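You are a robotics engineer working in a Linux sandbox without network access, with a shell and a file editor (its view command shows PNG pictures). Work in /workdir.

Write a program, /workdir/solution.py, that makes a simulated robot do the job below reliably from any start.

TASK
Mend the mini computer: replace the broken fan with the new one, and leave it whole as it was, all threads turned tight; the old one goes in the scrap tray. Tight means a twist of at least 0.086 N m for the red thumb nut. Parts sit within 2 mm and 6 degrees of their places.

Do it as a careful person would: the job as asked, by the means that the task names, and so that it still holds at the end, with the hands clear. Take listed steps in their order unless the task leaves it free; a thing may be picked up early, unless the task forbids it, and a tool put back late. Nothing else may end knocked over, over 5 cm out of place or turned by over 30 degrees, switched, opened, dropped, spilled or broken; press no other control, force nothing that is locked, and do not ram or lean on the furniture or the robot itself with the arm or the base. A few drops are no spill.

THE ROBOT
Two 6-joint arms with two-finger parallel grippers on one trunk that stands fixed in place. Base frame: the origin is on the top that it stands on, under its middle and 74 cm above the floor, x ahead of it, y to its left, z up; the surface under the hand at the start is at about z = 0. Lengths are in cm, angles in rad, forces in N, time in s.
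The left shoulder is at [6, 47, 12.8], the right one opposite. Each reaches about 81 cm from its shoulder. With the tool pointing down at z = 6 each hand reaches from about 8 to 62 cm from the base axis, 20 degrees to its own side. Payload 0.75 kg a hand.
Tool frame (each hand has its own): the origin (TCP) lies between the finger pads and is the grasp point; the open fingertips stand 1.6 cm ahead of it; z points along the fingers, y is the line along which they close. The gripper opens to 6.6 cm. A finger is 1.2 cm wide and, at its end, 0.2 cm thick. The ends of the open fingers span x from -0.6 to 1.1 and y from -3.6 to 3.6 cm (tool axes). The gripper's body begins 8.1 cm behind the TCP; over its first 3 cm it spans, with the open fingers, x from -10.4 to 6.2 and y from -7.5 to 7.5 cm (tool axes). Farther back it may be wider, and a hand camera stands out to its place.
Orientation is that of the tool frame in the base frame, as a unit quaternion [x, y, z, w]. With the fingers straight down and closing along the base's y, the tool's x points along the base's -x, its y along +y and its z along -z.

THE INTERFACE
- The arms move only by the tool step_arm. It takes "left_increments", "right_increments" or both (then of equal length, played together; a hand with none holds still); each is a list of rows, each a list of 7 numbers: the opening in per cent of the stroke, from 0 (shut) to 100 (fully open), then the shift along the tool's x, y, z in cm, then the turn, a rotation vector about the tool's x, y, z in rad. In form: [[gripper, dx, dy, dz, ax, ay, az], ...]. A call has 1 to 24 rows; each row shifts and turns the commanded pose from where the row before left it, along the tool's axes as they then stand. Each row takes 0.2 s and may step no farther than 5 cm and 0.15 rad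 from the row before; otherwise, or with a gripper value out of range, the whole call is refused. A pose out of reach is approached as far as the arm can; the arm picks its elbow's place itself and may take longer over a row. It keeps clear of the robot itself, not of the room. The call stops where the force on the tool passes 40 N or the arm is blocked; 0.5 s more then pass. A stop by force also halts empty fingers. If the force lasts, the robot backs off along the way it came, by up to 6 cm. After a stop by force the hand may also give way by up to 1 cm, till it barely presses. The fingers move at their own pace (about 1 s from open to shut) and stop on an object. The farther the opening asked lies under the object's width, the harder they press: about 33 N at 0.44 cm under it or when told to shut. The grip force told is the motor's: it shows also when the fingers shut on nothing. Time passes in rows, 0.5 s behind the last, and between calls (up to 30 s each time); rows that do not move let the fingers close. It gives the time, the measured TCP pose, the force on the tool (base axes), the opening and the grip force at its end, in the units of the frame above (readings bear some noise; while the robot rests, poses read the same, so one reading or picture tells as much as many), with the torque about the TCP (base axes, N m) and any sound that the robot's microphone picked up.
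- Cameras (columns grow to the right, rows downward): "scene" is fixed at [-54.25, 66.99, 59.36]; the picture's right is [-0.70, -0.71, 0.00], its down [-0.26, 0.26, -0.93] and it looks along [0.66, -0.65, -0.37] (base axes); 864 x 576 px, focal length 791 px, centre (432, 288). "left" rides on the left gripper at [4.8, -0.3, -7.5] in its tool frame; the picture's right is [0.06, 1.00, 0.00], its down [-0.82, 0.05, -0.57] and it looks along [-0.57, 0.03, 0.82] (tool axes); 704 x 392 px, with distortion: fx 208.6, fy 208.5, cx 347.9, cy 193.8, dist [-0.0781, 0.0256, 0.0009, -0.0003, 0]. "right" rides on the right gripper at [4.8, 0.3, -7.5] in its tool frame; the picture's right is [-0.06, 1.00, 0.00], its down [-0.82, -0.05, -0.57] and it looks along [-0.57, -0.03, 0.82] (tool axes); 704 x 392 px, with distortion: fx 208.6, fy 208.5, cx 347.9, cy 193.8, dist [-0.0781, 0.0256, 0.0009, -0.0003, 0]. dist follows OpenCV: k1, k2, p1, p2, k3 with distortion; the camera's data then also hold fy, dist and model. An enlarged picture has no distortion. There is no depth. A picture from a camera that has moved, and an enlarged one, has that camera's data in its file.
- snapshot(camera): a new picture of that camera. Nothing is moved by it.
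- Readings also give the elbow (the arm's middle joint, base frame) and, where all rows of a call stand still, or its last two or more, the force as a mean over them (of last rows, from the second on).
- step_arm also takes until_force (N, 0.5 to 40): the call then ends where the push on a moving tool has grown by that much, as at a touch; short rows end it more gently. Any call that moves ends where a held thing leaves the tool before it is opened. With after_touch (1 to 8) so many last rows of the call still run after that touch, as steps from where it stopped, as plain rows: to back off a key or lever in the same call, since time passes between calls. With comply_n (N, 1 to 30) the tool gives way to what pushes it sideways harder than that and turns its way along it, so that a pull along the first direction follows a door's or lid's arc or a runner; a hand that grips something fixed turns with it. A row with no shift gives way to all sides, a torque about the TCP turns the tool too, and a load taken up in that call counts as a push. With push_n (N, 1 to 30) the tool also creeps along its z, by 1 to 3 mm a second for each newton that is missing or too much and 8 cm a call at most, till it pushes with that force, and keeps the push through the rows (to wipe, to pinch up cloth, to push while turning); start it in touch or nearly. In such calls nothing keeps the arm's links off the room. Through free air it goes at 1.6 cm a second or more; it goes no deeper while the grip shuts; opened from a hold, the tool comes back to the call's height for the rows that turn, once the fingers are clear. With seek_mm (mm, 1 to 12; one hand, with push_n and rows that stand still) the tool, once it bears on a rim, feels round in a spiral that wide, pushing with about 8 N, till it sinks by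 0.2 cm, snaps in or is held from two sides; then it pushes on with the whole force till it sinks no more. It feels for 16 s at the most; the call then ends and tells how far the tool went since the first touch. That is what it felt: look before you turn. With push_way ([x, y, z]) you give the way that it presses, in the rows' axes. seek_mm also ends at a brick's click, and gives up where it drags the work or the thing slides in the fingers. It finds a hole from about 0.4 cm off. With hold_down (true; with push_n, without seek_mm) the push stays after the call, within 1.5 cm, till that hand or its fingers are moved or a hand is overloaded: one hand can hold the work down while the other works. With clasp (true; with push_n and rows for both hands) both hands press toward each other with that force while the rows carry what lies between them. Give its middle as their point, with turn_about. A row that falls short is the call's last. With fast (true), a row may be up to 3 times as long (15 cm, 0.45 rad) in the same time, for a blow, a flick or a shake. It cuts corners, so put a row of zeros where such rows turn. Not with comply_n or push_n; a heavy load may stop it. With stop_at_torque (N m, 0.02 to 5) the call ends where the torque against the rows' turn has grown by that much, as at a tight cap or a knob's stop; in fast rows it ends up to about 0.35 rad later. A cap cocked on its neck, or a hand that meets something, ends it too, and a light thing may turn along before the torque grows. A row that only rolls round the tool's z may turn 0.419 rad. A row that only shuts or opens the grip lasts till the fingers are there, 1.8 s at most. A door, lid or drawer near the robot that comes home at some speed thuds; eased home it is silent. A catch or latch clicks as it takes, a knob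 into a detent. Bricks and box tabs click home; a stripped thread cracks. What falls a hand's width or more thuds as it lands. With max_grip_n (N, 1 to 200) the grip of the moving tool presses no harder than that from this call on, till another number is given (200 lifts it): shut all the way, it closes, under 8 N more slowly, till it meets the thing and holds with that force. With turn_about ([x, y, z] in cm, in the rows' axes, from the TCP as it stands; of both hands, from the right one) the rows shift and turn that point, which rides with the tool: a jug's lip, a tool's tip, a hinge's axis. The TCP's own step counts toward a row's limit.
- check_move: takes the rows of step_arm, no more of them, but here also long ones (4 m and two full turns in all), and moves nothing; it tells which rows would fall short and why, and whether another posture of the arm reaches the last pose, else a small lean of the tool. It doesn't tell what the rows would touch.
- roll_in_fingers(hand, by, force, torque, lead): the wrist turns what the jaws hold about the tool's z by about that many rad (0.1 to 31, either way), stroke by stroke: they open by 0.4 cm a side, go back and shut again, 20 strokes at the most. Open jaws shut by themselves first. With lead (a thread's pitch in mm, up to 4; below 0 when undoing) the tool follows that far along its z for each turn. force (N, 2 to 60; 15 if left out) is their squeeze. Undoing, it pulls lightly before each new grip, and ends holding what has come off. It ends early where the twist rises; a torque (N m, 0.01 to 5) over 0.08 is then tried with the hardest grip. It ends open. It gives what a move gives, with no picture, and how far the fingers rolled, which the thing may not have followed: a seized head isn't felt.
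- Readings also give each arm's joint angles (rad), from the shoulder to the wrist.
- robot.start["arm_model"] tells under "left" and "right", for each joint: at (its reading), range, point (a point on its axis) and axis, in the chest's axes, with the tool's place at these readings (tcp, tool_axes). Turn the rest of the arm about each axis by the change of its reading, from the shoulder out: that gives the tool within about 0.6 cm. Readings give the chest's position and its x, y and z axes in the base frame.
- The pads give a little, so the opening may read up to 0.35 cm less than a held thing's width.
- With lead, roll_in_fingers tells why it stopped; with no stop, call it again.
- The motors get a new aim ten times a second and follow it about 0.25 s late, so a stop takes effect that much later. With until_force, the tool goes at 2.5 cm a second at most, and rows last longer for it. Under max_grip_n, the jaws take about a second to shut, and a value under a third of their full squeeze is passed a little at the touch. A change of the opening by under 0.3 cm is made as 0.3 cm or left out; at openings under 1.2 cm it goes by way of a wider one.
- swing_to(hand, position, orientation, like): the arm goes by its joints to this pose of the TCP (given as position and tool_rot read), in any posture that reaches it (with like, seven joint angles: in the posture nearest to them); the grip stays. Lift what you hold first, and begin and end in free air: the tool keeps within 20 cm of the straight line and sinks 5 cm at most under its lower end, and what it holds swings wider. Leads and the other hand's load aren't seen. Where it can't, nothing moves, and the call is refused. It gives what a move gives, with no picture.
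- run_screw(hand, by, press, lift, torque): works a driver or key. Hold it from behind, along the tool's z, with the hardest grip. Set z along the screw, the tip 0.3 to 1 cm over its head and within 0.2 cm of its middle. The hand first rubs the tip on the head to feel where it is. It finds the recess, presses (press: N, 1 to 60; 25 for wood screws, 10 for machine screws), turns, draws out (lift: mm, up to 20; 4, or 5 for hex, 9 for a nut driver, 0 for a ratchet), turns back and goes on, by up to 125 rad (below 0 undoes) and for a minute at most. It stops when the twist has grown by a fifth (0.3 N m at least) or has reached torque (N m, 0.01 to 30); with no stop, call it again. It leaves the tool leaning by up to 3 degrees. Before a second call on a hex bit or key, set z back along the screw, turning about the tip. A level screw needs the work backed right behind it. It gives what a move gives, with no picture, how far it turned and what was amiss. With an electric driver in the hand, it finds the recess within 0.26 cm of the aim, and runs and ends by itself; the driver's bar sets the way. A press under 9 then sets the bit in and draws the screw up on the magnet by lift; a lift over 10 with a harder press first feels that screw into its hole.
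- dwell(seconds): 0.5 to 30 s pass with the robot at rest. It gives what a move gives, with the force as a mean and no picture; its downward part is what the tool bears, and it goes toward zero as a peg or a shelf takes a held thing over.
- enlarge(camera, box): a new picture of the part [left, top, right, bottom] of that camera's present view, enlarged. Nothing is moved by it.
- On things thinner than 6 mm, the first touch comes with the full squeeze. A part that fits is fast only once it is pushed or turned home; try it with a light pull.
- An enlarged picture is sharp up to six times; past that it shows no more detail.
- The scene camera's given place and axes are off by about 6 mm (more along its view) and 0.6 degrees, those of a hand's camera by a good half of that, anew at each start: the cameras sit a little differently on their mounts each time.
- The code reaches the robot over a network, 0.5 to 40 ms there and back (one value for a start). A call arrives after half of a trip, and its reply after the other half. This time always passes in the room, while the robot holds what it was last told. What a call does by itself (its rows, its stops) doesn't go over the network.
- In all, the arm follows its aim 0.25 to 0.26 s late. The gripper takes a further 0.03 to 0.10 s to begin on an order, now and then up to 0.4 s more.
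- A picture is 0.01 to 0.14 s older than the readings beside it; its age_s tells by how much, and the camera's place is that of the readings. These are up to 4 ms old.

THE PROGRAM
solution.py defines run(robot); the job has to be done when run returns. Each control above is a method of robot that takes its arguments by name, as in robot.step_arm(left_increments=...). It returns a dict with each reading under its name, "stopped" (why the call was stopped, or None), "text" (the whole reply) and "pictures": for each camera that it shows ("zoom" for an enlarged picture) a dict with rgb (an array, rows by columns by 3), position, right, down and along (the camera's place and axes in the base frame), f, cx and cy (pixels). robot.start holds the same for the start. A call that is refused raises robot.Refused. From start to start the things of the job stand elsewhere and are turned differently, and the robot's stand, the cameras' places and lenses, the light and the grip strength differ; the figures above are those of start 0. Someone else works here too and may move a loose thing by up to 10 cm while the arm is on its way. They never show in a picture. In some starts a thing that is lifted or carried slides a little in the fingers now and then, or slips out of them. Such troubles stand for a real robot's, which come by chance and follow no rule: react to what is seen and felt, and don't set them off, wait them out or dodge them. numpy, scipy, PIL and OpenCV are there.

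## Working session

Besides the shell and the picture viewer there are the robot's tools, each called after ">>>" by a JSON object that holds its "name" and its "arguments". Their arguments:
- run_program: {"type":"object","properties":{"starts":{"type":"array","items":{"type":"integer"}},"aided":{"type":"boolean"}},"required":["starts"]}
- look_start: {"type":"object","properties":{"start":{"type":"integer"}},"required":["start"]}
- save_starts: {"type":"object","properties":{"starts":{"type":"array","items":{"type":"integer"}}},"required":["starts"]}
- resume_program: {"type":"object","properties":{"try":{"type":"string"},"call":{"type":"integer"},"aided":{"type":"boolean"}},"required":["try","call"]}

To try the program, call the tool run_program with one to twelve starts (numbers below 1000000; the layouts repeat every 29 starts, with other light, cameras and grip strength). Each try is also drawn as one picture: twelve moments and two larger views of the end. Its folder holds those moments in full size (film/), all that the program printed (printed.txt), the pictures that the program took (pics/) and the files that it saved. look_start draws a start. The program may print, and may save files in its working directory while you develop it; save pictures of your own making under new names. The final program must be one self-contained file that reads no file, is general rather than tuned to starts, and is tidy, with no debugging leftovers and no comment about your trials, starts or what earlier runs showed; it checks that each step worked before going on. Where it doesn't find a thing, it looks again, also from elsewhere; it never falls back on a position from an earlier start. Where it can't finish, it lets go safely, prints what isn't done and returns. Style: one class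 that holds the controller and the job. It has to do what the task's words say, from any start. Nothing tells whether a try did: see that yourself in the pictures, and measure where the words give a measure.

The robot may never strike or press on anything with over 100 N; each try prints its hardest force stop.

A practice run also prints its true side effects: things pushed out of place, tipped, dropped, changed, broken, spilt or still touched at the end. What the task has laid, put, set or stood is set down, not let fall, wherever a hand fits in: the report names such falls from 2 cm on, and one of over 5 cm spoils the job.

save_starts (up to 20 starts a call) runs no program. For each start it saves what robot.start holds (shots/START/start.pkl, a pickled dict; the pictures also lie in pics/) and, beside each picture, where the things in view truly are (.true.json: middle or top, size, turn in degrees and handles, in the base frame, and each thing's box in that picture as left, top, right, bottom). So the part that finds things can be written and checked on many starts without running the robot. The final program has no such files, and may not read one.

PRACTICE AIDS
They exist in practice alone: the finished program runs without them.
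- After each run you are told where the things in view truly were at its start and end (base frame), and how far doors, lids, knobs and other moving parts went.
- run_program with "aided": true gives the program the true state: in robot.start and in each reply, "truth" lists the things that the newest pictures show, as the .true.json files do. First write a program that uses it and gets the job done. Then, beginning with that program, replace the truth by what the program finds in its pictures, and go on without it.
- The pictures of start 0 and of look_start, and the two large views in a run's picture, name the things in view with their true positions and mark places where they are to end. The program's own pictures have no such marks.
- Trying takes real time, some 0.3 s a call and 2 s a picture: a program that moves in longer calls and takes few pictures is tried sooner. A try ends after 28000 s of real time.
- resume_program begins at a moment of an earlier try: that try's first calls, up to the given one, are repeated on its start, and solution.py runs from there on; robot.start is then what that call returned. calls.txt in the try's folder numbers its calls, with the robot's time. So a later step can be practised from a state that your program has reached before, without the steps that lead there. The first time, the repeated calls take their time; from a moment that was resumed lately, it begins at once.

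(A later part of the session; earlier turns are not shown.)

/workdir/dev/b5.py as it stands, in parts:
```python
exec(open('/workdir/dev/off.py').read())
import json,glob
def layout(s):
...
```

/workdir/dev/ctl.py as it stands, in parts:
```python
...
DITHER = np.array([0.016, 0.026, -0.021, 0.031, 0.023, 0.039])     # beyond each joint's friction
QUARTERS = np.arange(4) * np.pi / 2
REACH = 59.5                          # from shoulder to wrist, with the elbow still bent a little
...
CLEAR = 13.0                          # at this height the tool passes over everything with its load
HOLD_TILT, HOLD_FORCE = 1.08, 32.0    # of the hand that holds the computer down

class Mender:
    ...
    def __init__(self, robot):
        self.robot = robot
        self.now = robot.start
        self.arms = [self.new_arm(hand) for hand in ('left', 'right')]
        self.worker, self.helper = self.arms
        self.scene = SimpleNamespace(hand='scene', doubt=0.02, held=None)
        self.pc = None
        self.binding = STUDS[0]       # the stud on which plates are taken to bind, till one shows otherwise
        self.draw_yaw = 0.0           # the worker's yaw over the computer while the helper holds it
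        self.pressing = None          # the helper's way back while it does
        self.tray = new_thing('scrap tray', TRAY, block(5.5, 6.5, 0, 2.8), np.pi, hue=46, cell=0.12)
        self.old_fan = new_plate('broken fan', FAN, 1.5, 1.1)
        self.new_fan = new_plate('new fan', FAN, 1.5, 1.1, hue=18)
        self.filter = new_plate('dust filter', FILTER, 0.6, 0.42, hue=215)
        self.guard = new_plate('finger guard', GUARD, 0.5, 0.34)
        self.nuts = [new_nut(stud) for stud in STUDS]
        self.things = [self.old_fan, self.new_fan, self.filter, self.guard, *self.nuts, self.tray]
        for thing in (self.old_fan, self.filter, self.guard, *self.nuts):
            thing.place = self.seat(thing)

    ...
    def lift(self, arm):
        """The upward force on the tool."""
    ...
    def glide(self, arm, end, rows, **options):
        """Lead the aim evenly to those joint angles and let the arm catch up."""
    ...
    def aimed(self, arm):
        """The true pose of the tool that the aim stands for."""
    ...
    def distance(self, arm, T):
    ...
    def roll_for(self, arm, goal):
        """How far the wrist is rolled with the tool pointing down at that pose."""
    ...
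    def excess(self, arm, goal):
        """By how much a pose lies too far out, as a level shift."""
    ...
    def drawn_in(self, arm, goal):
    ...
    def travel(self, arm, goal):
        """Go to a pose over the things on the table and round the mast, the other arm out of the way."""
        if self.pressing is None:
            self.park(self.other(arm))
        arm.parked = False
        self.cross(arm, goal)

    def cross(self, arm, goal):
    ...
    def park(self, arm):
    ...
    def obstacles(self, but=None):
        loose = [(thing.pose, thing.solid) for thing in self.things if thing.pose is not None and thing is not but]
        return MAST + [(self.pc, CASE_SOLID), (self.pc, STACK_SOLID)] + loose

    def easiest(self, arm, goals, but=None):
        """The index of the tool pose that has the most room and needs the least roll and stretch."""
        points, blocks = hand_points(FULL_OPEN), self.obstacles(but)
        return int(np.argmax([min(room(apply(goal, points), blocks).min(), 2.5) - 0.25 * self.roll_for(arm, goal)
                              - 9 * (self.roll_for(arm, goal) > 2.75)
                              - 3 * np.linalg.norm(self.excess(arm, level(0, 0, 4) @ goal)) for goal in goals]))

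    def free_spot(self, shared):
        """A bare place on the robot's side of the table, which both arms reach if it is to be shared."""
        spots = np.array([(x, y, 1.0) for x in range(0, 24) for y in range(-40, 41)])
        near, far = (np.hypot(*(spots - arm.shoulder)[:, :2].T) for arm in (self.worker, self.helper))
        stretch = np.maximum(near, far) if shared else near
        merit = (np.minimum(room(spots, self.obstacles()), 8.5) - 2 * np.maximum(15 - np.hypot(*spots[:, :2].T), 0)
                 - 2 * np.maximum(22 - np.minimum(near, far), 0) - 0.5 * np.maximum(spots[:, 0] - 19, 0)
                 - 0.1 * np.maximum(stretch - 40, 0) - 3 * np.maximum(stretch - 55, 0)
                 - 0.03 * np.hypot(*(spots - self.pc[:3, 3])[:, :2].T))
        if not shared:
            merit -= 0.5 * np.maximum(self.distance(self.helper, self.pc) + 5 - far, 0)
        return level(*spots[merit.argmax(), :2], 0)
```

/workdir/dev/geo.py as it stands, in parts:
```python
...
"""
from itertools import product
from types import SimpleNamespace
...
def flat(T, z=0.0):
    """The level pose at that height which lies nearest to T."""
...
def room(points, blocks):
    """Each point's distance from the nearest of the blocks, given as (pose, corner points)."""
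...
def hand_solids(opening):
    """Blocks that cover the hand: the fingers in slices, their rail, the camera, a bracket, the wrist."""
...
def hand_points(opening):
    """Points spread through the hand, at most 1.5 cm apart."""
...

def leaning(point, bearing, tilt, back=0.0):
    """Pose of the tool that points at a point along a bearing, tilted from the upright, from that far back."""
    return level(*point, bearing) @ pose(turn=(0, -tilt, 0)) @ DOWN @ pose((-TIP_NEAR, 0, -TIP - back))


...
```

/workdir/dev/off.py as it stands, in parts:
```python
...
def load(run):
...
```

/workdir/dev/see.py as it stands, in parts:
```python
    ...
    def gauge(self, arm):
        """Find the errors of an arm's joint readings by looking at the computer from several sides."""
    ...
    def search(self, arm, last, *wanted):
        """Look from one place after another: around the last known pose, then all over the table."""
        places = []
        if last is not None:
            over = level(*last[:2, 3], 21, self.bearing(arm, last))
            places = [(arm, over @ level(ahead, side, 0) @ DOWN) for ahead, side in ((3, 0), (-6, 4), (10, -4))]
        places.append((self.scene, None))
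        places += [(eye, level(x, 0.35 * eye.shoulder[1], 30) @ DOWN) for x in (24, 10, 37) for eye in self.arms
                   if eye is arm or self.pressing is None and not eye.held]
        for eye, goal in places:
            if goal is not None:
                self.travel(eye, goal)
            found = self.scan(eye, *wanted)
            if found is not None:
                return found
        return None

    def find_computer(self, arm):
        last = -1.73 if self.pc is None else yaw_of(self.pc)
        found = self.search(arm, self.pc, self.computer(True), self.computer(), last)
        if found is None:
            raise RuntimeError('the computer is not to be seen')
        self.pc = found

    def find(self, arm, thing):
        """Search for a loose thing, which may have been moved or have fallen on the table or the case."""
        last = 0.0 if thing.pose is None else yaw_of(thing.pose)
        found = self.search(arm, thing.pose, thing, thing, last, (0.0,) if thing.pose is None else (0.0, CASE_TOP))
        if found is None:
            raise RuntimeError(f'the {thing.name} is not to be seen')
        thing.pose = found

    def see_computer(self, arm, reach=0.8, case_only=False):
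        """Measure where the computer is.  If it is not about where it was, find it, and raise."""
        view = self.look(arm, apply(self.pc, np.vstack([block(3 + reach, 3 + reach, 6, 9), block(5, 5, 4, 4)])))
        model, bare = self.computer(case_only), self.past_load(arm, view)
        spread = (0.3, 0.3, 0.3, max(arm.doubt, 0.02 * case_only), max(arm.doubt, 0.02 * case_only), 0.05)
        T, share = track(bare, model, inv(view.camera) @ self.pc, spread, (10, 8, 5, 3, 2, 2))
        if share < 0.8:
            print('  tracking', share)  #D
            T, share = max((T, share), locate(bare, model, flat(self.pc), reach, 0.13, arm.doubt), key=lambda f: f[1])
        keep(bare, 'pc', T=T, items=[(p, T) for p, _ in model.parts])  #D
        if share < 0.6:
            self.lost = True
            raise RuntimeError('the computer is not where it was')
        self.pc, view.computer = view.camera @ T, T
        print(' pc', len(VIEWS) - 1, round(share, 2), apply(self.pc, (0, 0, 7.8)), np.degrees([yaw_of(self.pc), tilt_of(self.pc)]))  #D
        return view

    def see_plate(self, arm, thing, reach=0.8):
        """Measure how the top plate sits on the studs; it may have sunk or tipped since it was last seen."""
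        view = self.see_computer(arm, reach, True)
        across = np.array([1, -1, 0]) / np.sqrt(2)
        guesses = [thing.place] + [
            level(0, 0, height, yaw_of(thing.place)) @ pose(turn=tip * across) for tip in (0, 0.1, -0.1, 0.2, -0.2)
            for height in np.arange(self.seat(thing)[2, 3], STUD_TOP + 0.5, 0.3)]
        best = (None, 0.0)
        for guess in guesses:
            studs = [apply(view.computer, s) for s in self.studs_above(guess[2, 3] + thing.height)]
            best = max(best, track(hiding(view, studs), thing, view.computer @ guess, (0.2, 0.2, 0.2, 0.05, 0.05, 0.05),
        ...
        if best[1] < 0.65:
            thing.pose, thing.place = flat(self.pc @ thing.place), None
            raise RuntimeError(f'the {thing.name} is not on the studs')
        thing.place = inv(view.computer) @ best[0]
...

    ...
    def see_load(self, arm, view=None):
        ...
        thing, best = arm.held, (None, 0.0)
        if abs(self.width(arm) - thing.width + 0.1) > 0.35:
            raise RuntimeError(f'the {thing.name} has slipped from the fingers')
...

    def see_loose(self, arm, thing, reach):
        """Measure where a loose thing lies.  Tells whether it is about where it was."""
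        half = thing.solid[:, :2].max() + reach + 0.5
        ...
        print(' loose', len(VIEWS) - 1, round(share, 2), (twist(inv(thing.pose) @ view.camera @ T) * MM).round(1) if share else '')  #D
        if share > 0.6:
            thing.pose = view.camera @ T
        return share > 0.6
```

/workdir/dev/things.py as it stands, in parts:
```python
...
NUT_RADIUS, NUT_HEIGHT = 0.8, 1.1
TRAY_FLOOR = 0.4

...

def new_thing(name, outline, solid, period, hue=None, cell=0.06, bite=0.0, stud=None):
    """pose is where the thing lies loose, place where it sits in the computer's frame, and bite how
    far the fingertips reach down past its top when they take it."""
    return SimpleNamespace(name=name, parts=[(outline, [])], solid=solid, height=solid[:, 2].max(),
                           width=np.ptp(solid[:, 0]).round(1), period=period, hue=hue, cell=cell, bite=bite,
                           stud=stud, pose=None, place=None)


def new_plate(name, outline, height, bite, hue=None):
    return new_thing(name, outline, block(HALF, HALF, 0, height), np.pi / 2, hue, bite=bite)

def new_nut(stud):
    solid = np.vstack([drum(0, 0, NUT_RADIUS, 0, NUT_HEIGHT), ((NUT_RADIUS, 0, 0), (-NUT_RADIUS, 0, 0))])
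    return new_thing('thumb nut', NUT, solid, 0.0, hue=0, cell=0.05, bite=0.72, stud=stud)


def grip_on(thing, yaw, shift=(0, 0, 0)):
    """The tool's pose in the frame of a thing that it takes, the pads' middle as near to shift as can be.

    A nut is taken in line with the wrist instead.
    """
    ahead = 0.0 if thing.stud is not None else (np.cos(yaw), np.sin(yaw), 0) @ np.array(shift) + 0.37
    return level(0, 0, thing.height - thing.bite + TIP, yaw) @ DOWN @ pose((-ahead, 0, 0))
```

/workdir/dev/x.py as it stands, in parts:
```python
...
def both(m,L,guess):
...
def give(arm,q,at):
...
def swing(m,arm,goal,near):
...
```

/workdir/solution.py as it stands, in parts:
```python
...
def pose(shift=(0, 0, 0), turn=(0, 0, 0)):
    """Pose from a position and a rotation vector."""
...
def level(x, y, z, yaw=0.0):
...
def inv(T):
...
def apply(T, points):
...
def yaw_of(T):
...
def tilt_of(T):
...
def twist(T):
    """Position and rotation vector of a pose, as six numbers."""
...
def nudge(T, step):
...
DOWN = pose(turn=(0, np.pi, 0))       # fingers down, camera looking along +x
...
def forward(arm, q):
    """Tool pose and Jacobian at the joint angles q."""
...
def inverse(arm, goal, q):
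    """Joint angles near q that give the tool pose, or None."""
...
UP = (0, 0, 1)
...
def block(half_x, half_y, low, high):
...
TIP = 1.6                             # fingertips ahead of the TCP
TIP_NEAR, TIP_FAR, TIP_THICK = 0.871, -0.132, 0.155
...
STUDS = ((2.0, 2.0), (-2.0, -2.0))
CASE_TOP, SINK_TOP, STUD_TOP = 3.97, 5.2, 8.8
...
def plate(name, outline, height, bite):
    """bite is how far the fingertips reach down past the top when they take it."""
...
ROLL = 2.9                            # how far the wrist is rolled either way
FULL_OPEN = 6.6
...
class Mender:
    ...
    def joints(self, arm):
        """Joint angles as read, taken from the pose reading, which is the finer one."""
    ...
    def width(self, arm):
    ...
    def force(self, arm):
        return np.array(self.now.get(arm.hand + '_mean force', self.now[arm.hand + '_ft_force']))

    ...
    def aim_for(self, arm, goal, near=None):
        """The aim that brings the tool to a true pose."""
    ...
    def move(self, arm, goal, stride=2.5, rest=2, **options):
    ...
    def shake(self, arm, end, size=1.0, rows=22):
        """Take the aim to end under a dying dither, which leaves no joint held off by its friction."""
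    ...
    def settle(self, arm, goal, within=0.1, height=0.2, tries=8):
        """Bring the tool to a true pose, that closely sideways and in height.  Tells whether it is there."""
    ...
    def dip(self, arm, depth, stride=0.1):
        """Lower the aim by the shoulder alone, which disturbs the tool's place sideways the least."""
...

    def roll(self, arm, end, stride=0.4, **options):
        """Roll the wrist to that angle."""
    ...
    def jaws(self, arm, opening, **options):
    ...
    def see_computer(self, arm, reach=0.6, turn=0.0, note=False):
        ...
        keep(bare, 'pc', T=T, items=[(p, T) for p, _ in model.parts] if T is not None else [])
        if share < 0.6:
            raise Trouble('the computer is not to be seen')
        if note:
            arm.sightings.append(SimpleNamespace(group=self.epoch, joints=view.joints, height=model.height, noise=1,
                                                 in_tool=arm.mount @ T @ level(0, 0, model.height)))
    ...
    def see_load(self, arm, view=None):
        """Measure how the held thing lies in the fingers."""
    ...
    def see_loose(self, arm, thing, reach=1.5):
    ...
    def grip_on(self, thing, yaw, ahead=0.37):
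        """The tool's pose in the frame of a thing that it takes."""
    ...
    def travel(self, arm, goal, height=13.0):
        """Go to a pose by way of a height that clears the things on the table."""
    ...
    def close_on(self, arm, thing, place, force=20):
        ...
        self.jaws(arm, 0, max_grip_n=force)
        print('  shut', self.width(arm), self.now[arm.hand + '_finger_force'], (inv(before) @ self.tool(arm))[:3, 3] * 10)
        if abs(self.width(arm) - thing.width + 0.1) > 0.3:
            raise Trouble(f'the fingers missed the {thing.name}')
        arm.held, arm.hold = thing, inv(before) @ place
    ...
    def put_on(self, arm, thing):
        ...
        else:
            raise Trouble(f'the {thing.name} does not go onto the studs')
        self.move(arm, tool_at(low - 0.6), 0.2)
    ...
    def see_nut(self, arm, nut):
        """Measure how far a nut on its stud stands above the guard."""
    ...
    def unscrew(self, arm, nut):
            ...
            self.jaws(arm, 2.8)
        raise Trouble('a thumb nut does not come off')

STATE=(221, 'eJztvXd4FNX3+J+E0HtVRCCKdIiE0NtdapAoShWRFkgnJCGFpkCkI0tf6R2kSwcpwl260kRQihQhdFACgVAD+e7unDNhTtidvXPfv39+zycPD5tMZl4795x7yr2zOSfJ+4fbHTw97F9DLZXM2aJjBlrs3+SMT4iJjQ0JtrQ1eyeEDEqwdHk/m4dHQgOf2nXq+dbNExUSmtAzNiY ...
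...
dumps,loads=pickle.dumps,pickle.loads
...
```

View /workdir/m1.png

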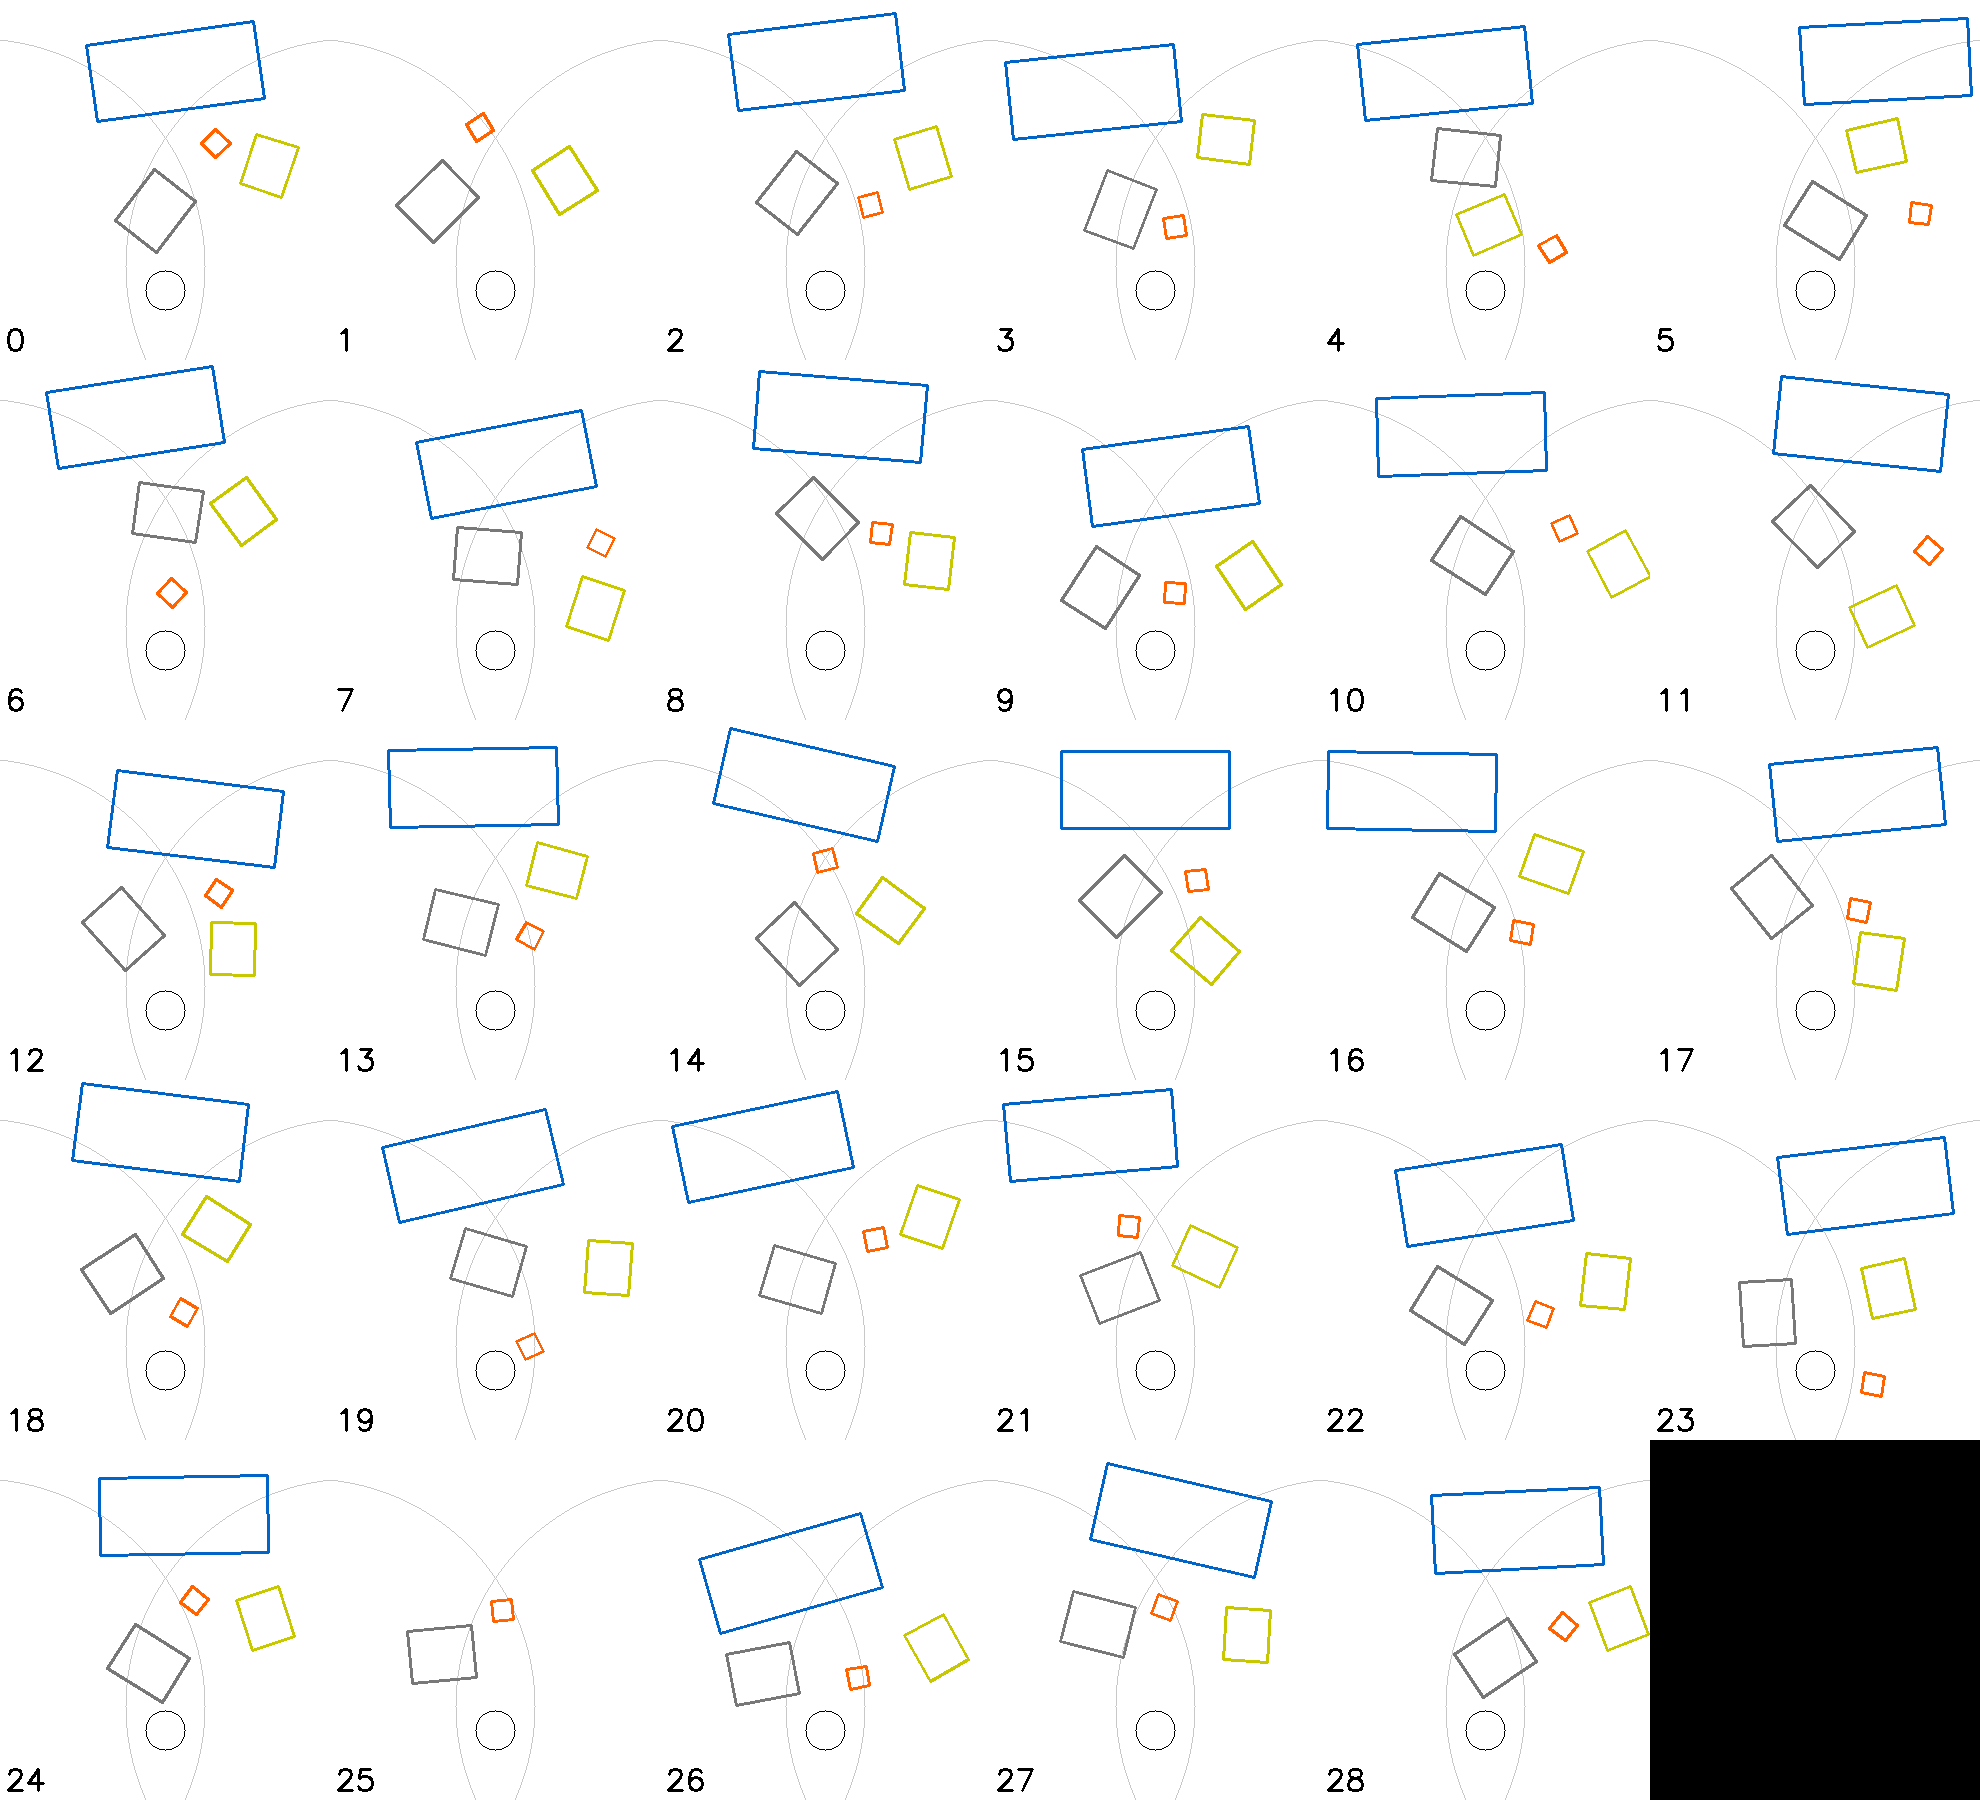

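```bash
cd /workdir; cat > dev/job.py <<'EOF'

    # ------------------------------------------------------------ loose things
    def holds(self, arm, thing):
        return abs(self.width(arm) - thing.width + 0.1) < 0.35

    def close_on(self, arm, thing, where, force):
        """Shut the fingers on a thing that is at that pose."""
        hold = inv(self.tool(arm)) @ where
        self.jaws(arm, 0, max_grip_n=force)
        print('  shut', self.width(arm), self.now[arm.hand + '_finger_force'], (hold[:3, 3] * 10).round(1))  #D
        if not self.holds(arm, thing):
            raise RuntimeError(f'the fingers missed the {thing.name}')
        hold[1, 3] = 0
        arm.held, arm.hold, thing.pose = thing, hold, None

    def let_go(self, arm):
        arm.held = None
        self.jaws(arm, min(self.width(arm) + 1.3, FULL_OPEN))

    def best_grip(self, arm, thing):
        """The tool's pose in the frame of a loose thing; a plate's must suit the computer as well."""
        if thing.stud is not None:
            return max((grip_on(thing, yaw) for yaw in TWELFTHS), key=lambda grip: self.ease(arm, thing.pose @ grip, thing))
        if arm is not self.worker or thing is self.old_fan:
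            return max((grip_on(thing, yaw) for yaw in QUARTERS), key=lambda grip: self.ease(arm, thing.pose @ grip, thing))

        def merit(choice):
            frame, grip = choice
            camera_side = grip[:3, 0] @ self.binding > 0
            return self.ease(arm, frame @ grip, thing) + self.ease(arm, self.pc @ self.seat(thing) @ grip) + camera_side
        frames = [thing.pose @ level(0, 0, 0, turn) for turn in (QUARTERS if thing is self.new_fan else [0])]
        thing.pose, grip = max(product(frames, [grip_on(thing, yaw, self.binding) for yaw in QUARTERS]), key=merit)
        return grip

    def pick_up(self, arm, thing):
        self.jaws(arm, min(thing.width + 1.6, FULL_OPEN))
        self.travel(arm, level(0, 0, CLEAR - 2) @ thing.pose @ self.best_grip(arm, thing))
        self.see_loose(arm, thing, 3.0)
        thing.pose = flat(thing.pose, thing.pose[2, 3])
        grip = self.best_grip(arm, thing)
        self.travel(arm, level(0, 0, 3.5) @ thing.pose @ grip)
        self.see_loose(arm, thing, 1.0)
        self.settle(arm, level(0, 0, 1.5) @ thing.pose @ grip, 0.3, 0.3)
        self.see_loose(arm, thing, 0.5)
        self.settle(arm, thing.pose @ grip, 0.12, 0.1, 16)
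        self.close_on(arm, thing, thing.pose, thing.squeeze)
        self.rise(arm, self.aimed(arm)[2, 3] + 2.5)
        self.see_load(arm)

    def set_down(self, arm, spot, yaws=TWELFTHS, but=None):
        """Stand the held thing on a spot, with the easiest of those yaws of the hand."""
        thing, turn = arm.held, yaw_of(inv(arm.hold) @ DOWN)
        spot = max((spot @ level(0, 0, 0, yaw - turn) for yaw in yaws), key=lambda T: self.ease(arm, T @ inv(arm.hold), but))
        self.travel(arm, level(0, 0, 3.5) @ spot @ inv(arm.hold))
        with suppress(RuntimeError):
            self.see_load(arm)
        goal = spot @ inv(arm.hold)
        self.move(arm, level(0, 0, 1.5) @ goal, 0.7)
        self.settle(arm, level(0, 0, 1.2) @ goal, 0.3, 0.3)
        self.move(arm, level(0, 0, -0.5) @ goal, 0.15)
        print('  down', (twist(inv(spot) @ self.tool(arm) @ arm.hold) * MM).round(1), self.lift(arm))  #D
        if (self.tool(arm) - goal)[2, 3] > 0.6 or not self.holds(arm, thing):
            self.fixtures.append((spot, block(3, 3, 0, 2)))
            raise RuntimeError(f'the {thing.name} did not get down to its spot')
        thing.pose = spot
        self.let_go(arm)
        self.rise(arm, spot[2, 3] + 6)

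    def arm_for(self, spot, rather):
        """That arm if it reaches the spot, else the nearer one."""
        return min(self.arms, key=lambda arm: max(self.distance(arm, spot), 56.5) - 0.5 * (arm is rather))

    def fetch(self, arm, thing):
        """Get a loose thing into that hand, by way of the other one if that has it or alone reaches it."""
        other = self.other(arm)
        if thing.pose is not None and self.arm_for(thing.pose, arm) is other:
            self.pick_up(other, thing)
        if other.held is thing:
            self.set_down(other, self.free_spot(shared=True))
        if arm.held is not thing:
            self.pick_up(arm, thing)

    # ------------------------------------------------------------ holding the computer down
    def plan_hold(self, plate):
        """Choose the worker's grip on a plate together with the point and bearing at which the helper
        presses on the case: clear of everything, and so that a pull on the plate cannot tip the case."""
        spots = np.array([(x, y, CASE_TOP) for x in np.arange(-4.8, 4.9, 0.6) for y in np.arange(-4.8, 4.9, 0.6)
                          if max(abs(x), abs(y)) > 3.5])
        edge = CASE_SOLID.max(0)[:2]
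        pull = np.min([((CASE_WEIGHT + HOLD_FORCE) * edge - s * HOLD_FORCE * spots[:, :2]) / (edge - s * self.binding[:2])
                       for s in (1, -1)], (0, 2))
        spots, pull = apply(self.pc, spots[pull > 20]), pull[pull > 20]
        hand, far = hand_points(0)[::2], apply(self.pc, CASE_SOLID)[:, 0].max()
        grips = [grip_on(plate, yaw, self.binding) for yaw in QUARTERS]
        tools = [self.pc @ plate.place @ grip for grip in grips]
        swept = [np.vstack([solid, solid - (0, 0, 8)]) for solid in hand_solids(5.5)[1::2] + hand_solids(5.5)[-4:]]
        best = (-np.inf,)
        for spin in np.arange(-0.8, 0.81, 0.2):
            bearing = self.bearing(self.helper, self.pc) + spin
            path = np.vstack([apply(pressing((0, 0, 0), bearing, back), hand) for back in (0, 0.4, 1)])
            points = spots[:, None] + path
            low = np.maximum(points[..., 2] - CASE_TOP, 0) + 9 * (np.linalg.norm(path, axis=1) < 5)
            fixed = np.min([room(points, [(self.pc, STACK_SOLID)]), room(points, self.fixtures) - 4,
                            np.maximum(room(points, [(self.pc, CASE_SOLID)]), low),
                            far + 2 + 0.5 * points[..., 2] - points[..., 0]], (0, 2))
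            for grip, tool in zip(grips, tools):
                gap = np.minimum(fixed, room(points, [(tool, solid) for solid in swept]).min(1))
                merit = (10 * np.minimum(gap, 0.8) + np.minimum(gap, 1.5) + 0.5 * np.minimum(pull, 28) + 0.05 * pull
                         - abs(spin) + self.ease(self.worker, tool))
                k = merit.argmax()
                if merit[k] > best[0]:
                    best = (merit[k], grip, spots[k], bearing)
                    note = (apply(inv(self.pc), spots[k]).round(1), round(spin, 1), gap[k].round(2), pull[k].round(1), round(yaw_of(grip @ DOWN), 2), round(self.roll_for(self.worker, tool), 2))  #D
        print('  plan', *note)  #D
        return best[1:]

    def hold_down(self, point, bearing):
        """Press on the case with the helper's shut fingers, the wrist bent back to keep the hand low."""
        arm, outset = self.helper, pressing(point, bearing, 1)
        wrist = pose(apply(outset, WRIST))
        self.jaws(arm, 0, max_grip_n=8)
        self.cross(arm, level(*wrist[:2, 3], 19, self.bearing(arm, wrist)) @ DOWN)
        arm.parked, self.way_back = False, [arm.aim]
        self.swing(arm, self.aim_for(arm, outset, np.r_[arm.aim[:3], 0, -0.8, 0]))
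        for back in (0.6, 0.2):
            self.way_back.append(arm.aim)
            self.move(arm, pressing(point, bearing, back), 1.0)
        self.settle(arm, pressing(point, bearing, 0.15), 0.25, 0.3)
        self.way_back.append(arm.aim)
        self.move(arm, level(0, 0, -0.4) @ pressing(point, bearing, 0), 0.3)
        turns, _ = give(arm, arm.aim, point)
        for _ in range(14):
            self.glide(arm, arm.aim - turns * np.clip(HOLD_FORCE - self.lift(arm), 2, 5), 3)
            print('  press', (apply(self.tool(arm), (TIP_NEAR, 0, TIP)) - point).round(2), self.now[arm.hand + '_ft_force'], self.lift(arm))  #D
            if self.lift(arm) > HOLD_FORCE - 1.5 or np.linalg.norm(self.now[arm.hand + '_ft_force']) > HOLD_FORCE + 1.5:
                return
        raise RuntimeError('the computer is not held down')

    def let_up(self):
        while len(self.way_back) > 1:
            self.glide(self.helper, self.way_back.pop(), 10)
        if self.way_back:
            self.swing(self.helper, self.way_back[0])
            self.way_back = []

    # ------------------------------------------------------------ on the studs
    def on_studs(self, thing, height):
        """A thing's place at that height.  A plate is kept a little lower at the stud on which it binds,
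        so that it binds there alone."""
        if thing.stud is not None:
            return level(*thing.stud[:2], height)
        tip = 0.028 * np.clip((height - self.seat(thing)[2, 3]) / 0.8, 0, 1)
        pivot = self.binding + (0, 0, thing.height / 2)
        return pose(pivot + (0, 0, height), tip * np.cross(UP, self.binding) / np.hypot(2, 2)) @ pose(-pivot)

    def see_both(self, case_only=True):
        """Where the thing in the worker's hand is in the computer's frame, from one picture of both."""
        arm = self.worker
        view = self.see_computer(arm, case_only=case_only)
        self.see_load(arm, view)
        return inv(arm.mount @ view.computer) @ arm.hold

    def take_plate(self, plate, grip):
        """Grip the top plate on the studs."""
        arm = self.worker
        self.jaws(arm, FULL_OPEN)
        self.travel(arm, level(0, 0, STUD_TOP + 1 - plate.place[2, 3]) @ self.pc @ plate.place @ grip)
        self.see_plate(arm, plate, 1.5)
        self.move(arm, level(0, 0, 0.8) @ self.pc @ plate.place @ grip, 0.5)
        self.settle(arm, level(0, 0, 0.5) @ self.pc @ plate.place @ grip, 0.2, 0.2)
        self.see_plate(arm, plate)
        self.settle(arm, self.pc @ plate.place @ grip, 0.1, 0.07, 16)
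        self.close_on(arm, plate, self.pc @ plate.place, plate.squeeze)

    def slide(self, plate, end, most):
        """Work the held plate along the studs to a height, step by step, steering it by sight.
        Tells whether it got there with that force at most and without lifting the case."""
        arm, plate.place = self.worker, self.see_both()
        rest, hold = self.pc, arm.hold
        way, fix, pull = np.sign(end - self.seat(plate)[2, 3] - 0.1), np.zeros(6), 0.0
        for _ in range(40):
            height = apply(plate.place, self.binding)[2]
            if way * (end - height) < 0.04:
                return True
            if way * pull > most or tilt_of(inv(rest) @ self.pc) > 0.025 or (self.pc - rest)[2, 3] > 0.3:
                return False
            height = max(height + 0.4 * way, self.seat(plate)[2, 3] - 0.15)
            goal = self.pc @ self.on_studs(plate, height) @ inv(arm.hold)
            q = self.aim_for(arm, nudge(goal, fix))
            turns, soft = give(arm, q, apply(self.pc, self.binding + (0, 0, height)))
            self.shake(arm, q + turns * pull, 0.5, 8)
            miss = twist(inv(goal) @ self.tool(arm))
            fix -= miss * (0.5, 0.5, 0, 0.5, 0.5, 0.5)
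            pull += miss[2] / soft
            plate.place = self.see_both()
            print('  slide', round(pull, 1), 'lift', self.lift(arm), 'studs', apply(plate.place, STUDS)[:, 2].round(2), (twist(plate.place) * MM).round(1), 'miss', (miss * MM).round(1), 'pivot', (twist(inv(hold) @ arm.hold) * MM).round(1), 'case', (twist(inv(rest) @ self.pc) * MM).round(1))  #D
            if tilt_of(inv(hold) @ arm.hold) > 0.07:
                self.binding = STUDS[(way * apply(inv(hold) @ arm.hold, STUDS)[:, 2]).argmin()]
                raise RuntimeError(f'the {plate.name} has cocked')
        return False

    def lift_off(self, plate):
        """Draw the top plate off the studs; where it sits tight, the helper holds the computer down."""
        grip, *press = self.plan_hold(plate)
        self.take_plate(plate, grip)
        if plate is self.old_fan or not self.slide(plate, STUD_TOP + 0.3, 7):
            self.relax(self.worker)
            self.hold_down(*press)
            if not self.slide(plate, STUD_TOP + 0.3, 38):
                raise RuntimeError(f'the {plate.name} does not come off')
        plate.place = None
        self.rise(self.worker, CLEAR)
        self.let_up()

    def put_on(self, thing):
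        """Bring the held thing over the studs and let their tips into it."""
        arm = self.worker
        if thing.stud is not None:
            arm.hold = arm.hold @ level(0, 0, 0, yaw_of(self.pc @ inv(arm.hold) @ DOWN) - self.bearing(arm, self.pc))
        holes = STUDS if thing.stud is None else np.zeros((1, 3))

        def tool_at(height):
            return self.pc @ self.on_studs(thing, height) @ inv(arm.hold)
        self.travel(arm, tool_at(STUD_TOP + 3) @ pose((-3.5, 0, 0)))
        self.see_load(arm, self.see_computer(arm, 1.5))
        for _ in range(5):
            self.move(arm, self.drawn_in(arm, tool_at(STUD_TOP + 1.2)), 0.7)
            self.settle(arm, tool_at(STUD_TOP + 0.7), 0.15, 0.25)
            self.see_both(False)
            q = self.aim_for(arm, tool_at(STUD_TOP)) - arm.lag + arm.offset
            q[1] += 0.45 / forward(arm, q)[1][2, 1]
            self.settle(arm, forward(arm, q)[0], 0.06, 0.2, 20)
            self.dip(arm, 1.3)
            place = self.see_both(False)
            off = apply(place, holes) - apply(self.on_studs(thing, STUD_TOP), holes)
            print('  dipped', (off * 10).round(1).tolist(), self.lift(arm))  #D
            if off[:, 2].min() < -0.12 and np.hypot(off[:, 0], off[:, 1]).max() < 0.15:
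                thing.place = place
                return
        raise RuntimeError(f'the {thing.name} does not go onto the studs')

    # ------------------------------------------------------------ the nuts
    def over_nut(self, nut, roll, above=0.0):
        """The tool's pose in line with a nut on its stud, the wrist rolled to that angle."""
        goal = self.pc @ level(0, 0, above) @ flat(nut.place, nut.place[2, 3]) @ grip_on(nut, 0)
        return goal @ pose(turn=(0, 0, self.aim_for(self.worker, goal)[5] - roll))

    def approach_nut(self, nut):
        arm = self.worker
        self.jaws(arm, nut.width + 1.3)
        self.travel(arm, self.over_nut(nut, 0, 2.5))
        self.see_computer(arm, 1.5)
        self.settle(arm, self.over_nut(nut, 0, 1.4), 0.25, 0.3)

    def take_nut(self, nut, roll, force):
        """Grip a nut on its stud with the wrist rolled to that angle.  Gives its height over its seat."""
        arm = self.worker
        self.roll(arm, roll)
        rise = self.see_nut(arm, nut)
        goal = self.over_nut(nut, roll)
        miss = twist(inv(goal) @ self.tool(arm))
        if np.hypot(*miss[:2]) > 0.09 or abs(miss[2]) > 0.18:
            self.settle(arm, goal, 0.1, 0.18)
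        self.close_on(arm, nut, self.pc @ nut.place, force)
        return rise

    def unscrew(self, nut):
        arm = self.worker
        self.approach_nut(nut)
        for stroke in range(14):
            rise = self.take_nut(nut, -ROLL, nut.squeeze if stroke else HARDEST)
            self.roll(arm, ROLL)
            if rise > THREAD - 0.09:
                before = self.tool(arm)[2, 3]
                self.dip(arm, -1.6)
                print('  pull', round(self.tool(arm)[2, 3] - before, 2), self.lift(arm))  #D
                if self.tool(arm)[2, 3] > before + 0.6:
                    nut.place = None
                    self.rise(arm, CLEAR)
                    self.see_load(arm)
                    return
                self.dip(arm, 1.6)
            self.let_go(arm)
        raise RuntimeError('a thumb nut does not come off')

    def screw_on(self, nut):
        arm = self.worker
        if nut.place is None:
            self.fetch(arm, nut)
            self.put_on(nut)
            self.relax(arm)
            self.let_go(arm)
        self.approach_nut(nut)
        for stroke in range(14):
            rise = self.take_nut(nut, ROLL, nut.squeeze)
            if rise < 0.1:
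                return
            self.dip(arm, 0.4)
            self.roll(arm, -ROLL)
            self.dip(arm, -0.4)
            self.let_go(arm)
        raise RuntimeError('a thumb nut does not go down its thread')

    # ------------------------------------------------------------ the steps
    def survey(self):
        if self.pc is None:
            self.find_computer(self.worker)
        for arm in (self.helper, self.worker):
            if not arm.gauged:
                self.gauge(arm)
        for thing in (self.tray, self.new_fan):
            if thing.pose is None:
                self.find(self.helper, thing)

    def take_off(self, thing):
        """Take the top thing off the studs and, unless it is scrap, stand it on the table."""
        if thing.place is not None:
            (self.lift_off if thing.stud is None else self.unscrew)(thing)
        if self.worker.held is thing and thing is not self.old_fan:
            self.set_down(self.worker, self.free_spot(shared=False))

    def scrap(self, fan):
        def inside():
            return fan.pose is not None and (np.abs(apply(inv(self.tray.pose), fan.pose[:3, 3]) - (0, 0, TRAY_FLOOR))
                                             < (2.7, 3.7, 0.5)).all()
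        if inside():
            return
        arm = self.arm_for(self.tray.pose, self.worker)
        self.fetch(arm, fan)
        middle = flat(self.tray.pose)
        self.travel(arm, level(*middle[:2, 3], 22, self.bearing(arm, middle)) @ level(3.5, 0, 0) @ DOWN)
        self.see_loose(arm, self.tray, 3.0)
        self.set_down(arm, flat(self.tray.pose, TRAY_FLOOR), (0, np.pi), self.tray)
        self.rise(arm, 20)
        self.see_loose(arm, fan, 1.0)
        self.see_loose(arm, self.tray, 1.0)
        if not inside():
            raise RuntimeError(f'the {fan.name} is not in the tray')

    def fit_plate(self, plate):
        arm, seat = self.worker, self.seat(plate)
        if plate.place is None:
            self.fetch(arm, plate)
            self.put_on(plate)
        else:
            grips = [grip_on(plate, yaw, self.binding) for yaw in QUARTERS]
            self.take_plate(plate, max(grips, key=lambda grip: self.ease(arm, self.pc @ plate.place @ grip)))
        self.slide(plate, seat[2, 3], 36)
        self.relax(arm)
        self.let_go(arm)
        self.rise(arm, 11)
        self.see_plate(arm, plate)
        if np.abs(apply(plate.place, STUDS) - apply(seat, STUDS)).max() > 0.13:
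            raise RuntimeError(f'the {plate.name} is not home')

    def withdraw(self):
        for arm in self.arms:
            self.park(arm)

    def regain(self):
        """After a step went wrong: free the hands, and look for what has been moved or dropped."""
        for arm in (self.worker, self.helper):
            if arm is self.helper:
                self.let_up()
            if arm.parked:
                continue
            thing = arm.held
            self.relax(arm)
            if thing is None or thing.place is not None:
                self.let_go(arm)
            elif not self.holds(arm, thing):
                thing.pose, thing.astray = flat(self.tool(arm) @ arm.hold), True
                self.let_go(arm)
            self.rise(arm, CLEAR)
        if self.lost:
            self.find_computer(self.worker)
        for thing in self.things:
            if thing.astray:
                self.find(self.arm_for(thing.pose, self.worker), thing)
        for arm in self.arms:
            if arm.held is not None:
                self.set_down(arm, self.free_spot(shared=arm is self.helper or arm.held is self.old_fan))

    def attempt(self, step, things):
        """Do a step, trying again from wherever a failed try has left things.  Tells whether it is done."""
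        for tries in range(8):
            try:
                if tries:
                    self.regain()
                step(*things)
                return True
            except (RuntimeError, self.robot.Refused) as trouble:
                print('Trouble:', trouble)
                fail(self, trouble)  #D
        return False

    def mend(self):
        first, second = self.nuts
        steps = [('find the things', self.survey),
                 ('undo the first nut', self.take_off, first), ('undo the second nut', self.take_off, second),
                 ('take off the guard', self.take_off, self.guard), ('take off the filter', self.take_off, self.filter),
                 ('take off the broken fan', self.take_off, self.old_fan), ('scrap the broken fan', self.scrap, self.old_fan),
                 ('fit the new fan', self.fit_plate, self.new_fan), ('fit the filter', self.fit_plate, self.filter),
                 ('fit the guard', self.fit_plate, self.guard),
                 ('screw on the first nut', self.screw_on, first), ('screw on the second nut', self.screw_on, second),
                 ('withdraw the hands', self.withdraw)]
        for done, (_, step, *things) in enumerate(steps):
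            if not begin(self, done, steps[done][0]): continue  #D
            if not self.attempt(step, things):
                self.lost = False
                for thing in self.things:
                    thing.astray = False
                for last in (self.regain, self.withdraw):
                    with suppress(RuntimeError, self.robot.Refused):
                        last()
                print('Not done:', '; '.join(name for name, *_ in steps[done:]))
                return
        print('The computer is mended.')


def run(robot):
    Mender(robot).mend()
EOF
python3 - <<'EOF'
import re
def sub(f,a,b,c=1):
    s=open(f).read(); assert a in s,(f,a); open(f,'w').write(s.replace(a,b) if c==0 else s.replace(a,b,c))
g,t,c,s=['/workdir/dev/'+n+'.py' for n in('geo','things','ctl','see')]
sub(g,'from itertools import product','from contextlib import suppress\nfrom itertools import product')
sub(g,'''def leaning(point, bearing, tilt, back=0.0):
    """Pose of the tool that points at a point along a bearing, tilted from the upright, from that far back."""
    return level(*point, bearing) @ pose(turn=(0, -tilt, 0)) @ DOWN @ pose((-TIP_NEAR, 0, -TIP - back))''',
'''def pressing(point, bearing, back):
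    """Pose of the tool that leans on a point along a bearing (back = 0), or is on its way there (up to 1)."""
    return (level(0, 0, 8 * back) @ level(*point, bearing) @ pose(turn=(0, -1.08 - 0.17 * back, 0))
            @ DOWN @ pose((-TIP_NEAR, 0, -TIP - 9 * back)))''')
sub(t,'TRAY_FLOOR = 0.4','THREAD = 0.42                         # how far a nut rises before it is free\nTRAY_FLOOR = 0.4\nCASE_WEIGHT = 11.0')
sub(t,'''def new_thing(name, outline, solid, period, hue=None, cell=0.06, bite=0.0, stud=None):
    """pose is where the thing lies loose, place where it sits in the computer's frame, and bite how
    far the fingertips reach down past its top when they take it."""''','''def new_thing(name, outline, solid, period, hue=None, cell=0.06, bite=0.0, squeeze=0.0, stud=None):
    """pose is where the thing lies loose, place where it sits in the computer's frame, and astray that it
    has to be looked for.  The fingers take it with their tips bite below its top, and with that squeeze."""''')
sub(t,'stud=stud, pose=None, place=None)','squeeze=squeeze, stud=stud, pose=None, place=None, astray=False)')
sub(t,'def new_plate(name, outline, height, bite, hue=None):','def new_plate(name, outline, height, bite, squeeze, hue=None):')
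sub(t,'hue, bite=bite)','hue, bite=bite, squeeze=squeeze)')
sub(t,'bite=0.72, stud=stud','bite=0.72, squeeze=15, stud=stud')
sub(t,'''def grip_on(thing, yaw, shift=(0, 0, 0)):
    """The tool's pose in the frame of a thing that it takes, the pads' middle as near to shift as can be.

    A nut is taken in line with the wrist instead.
    """
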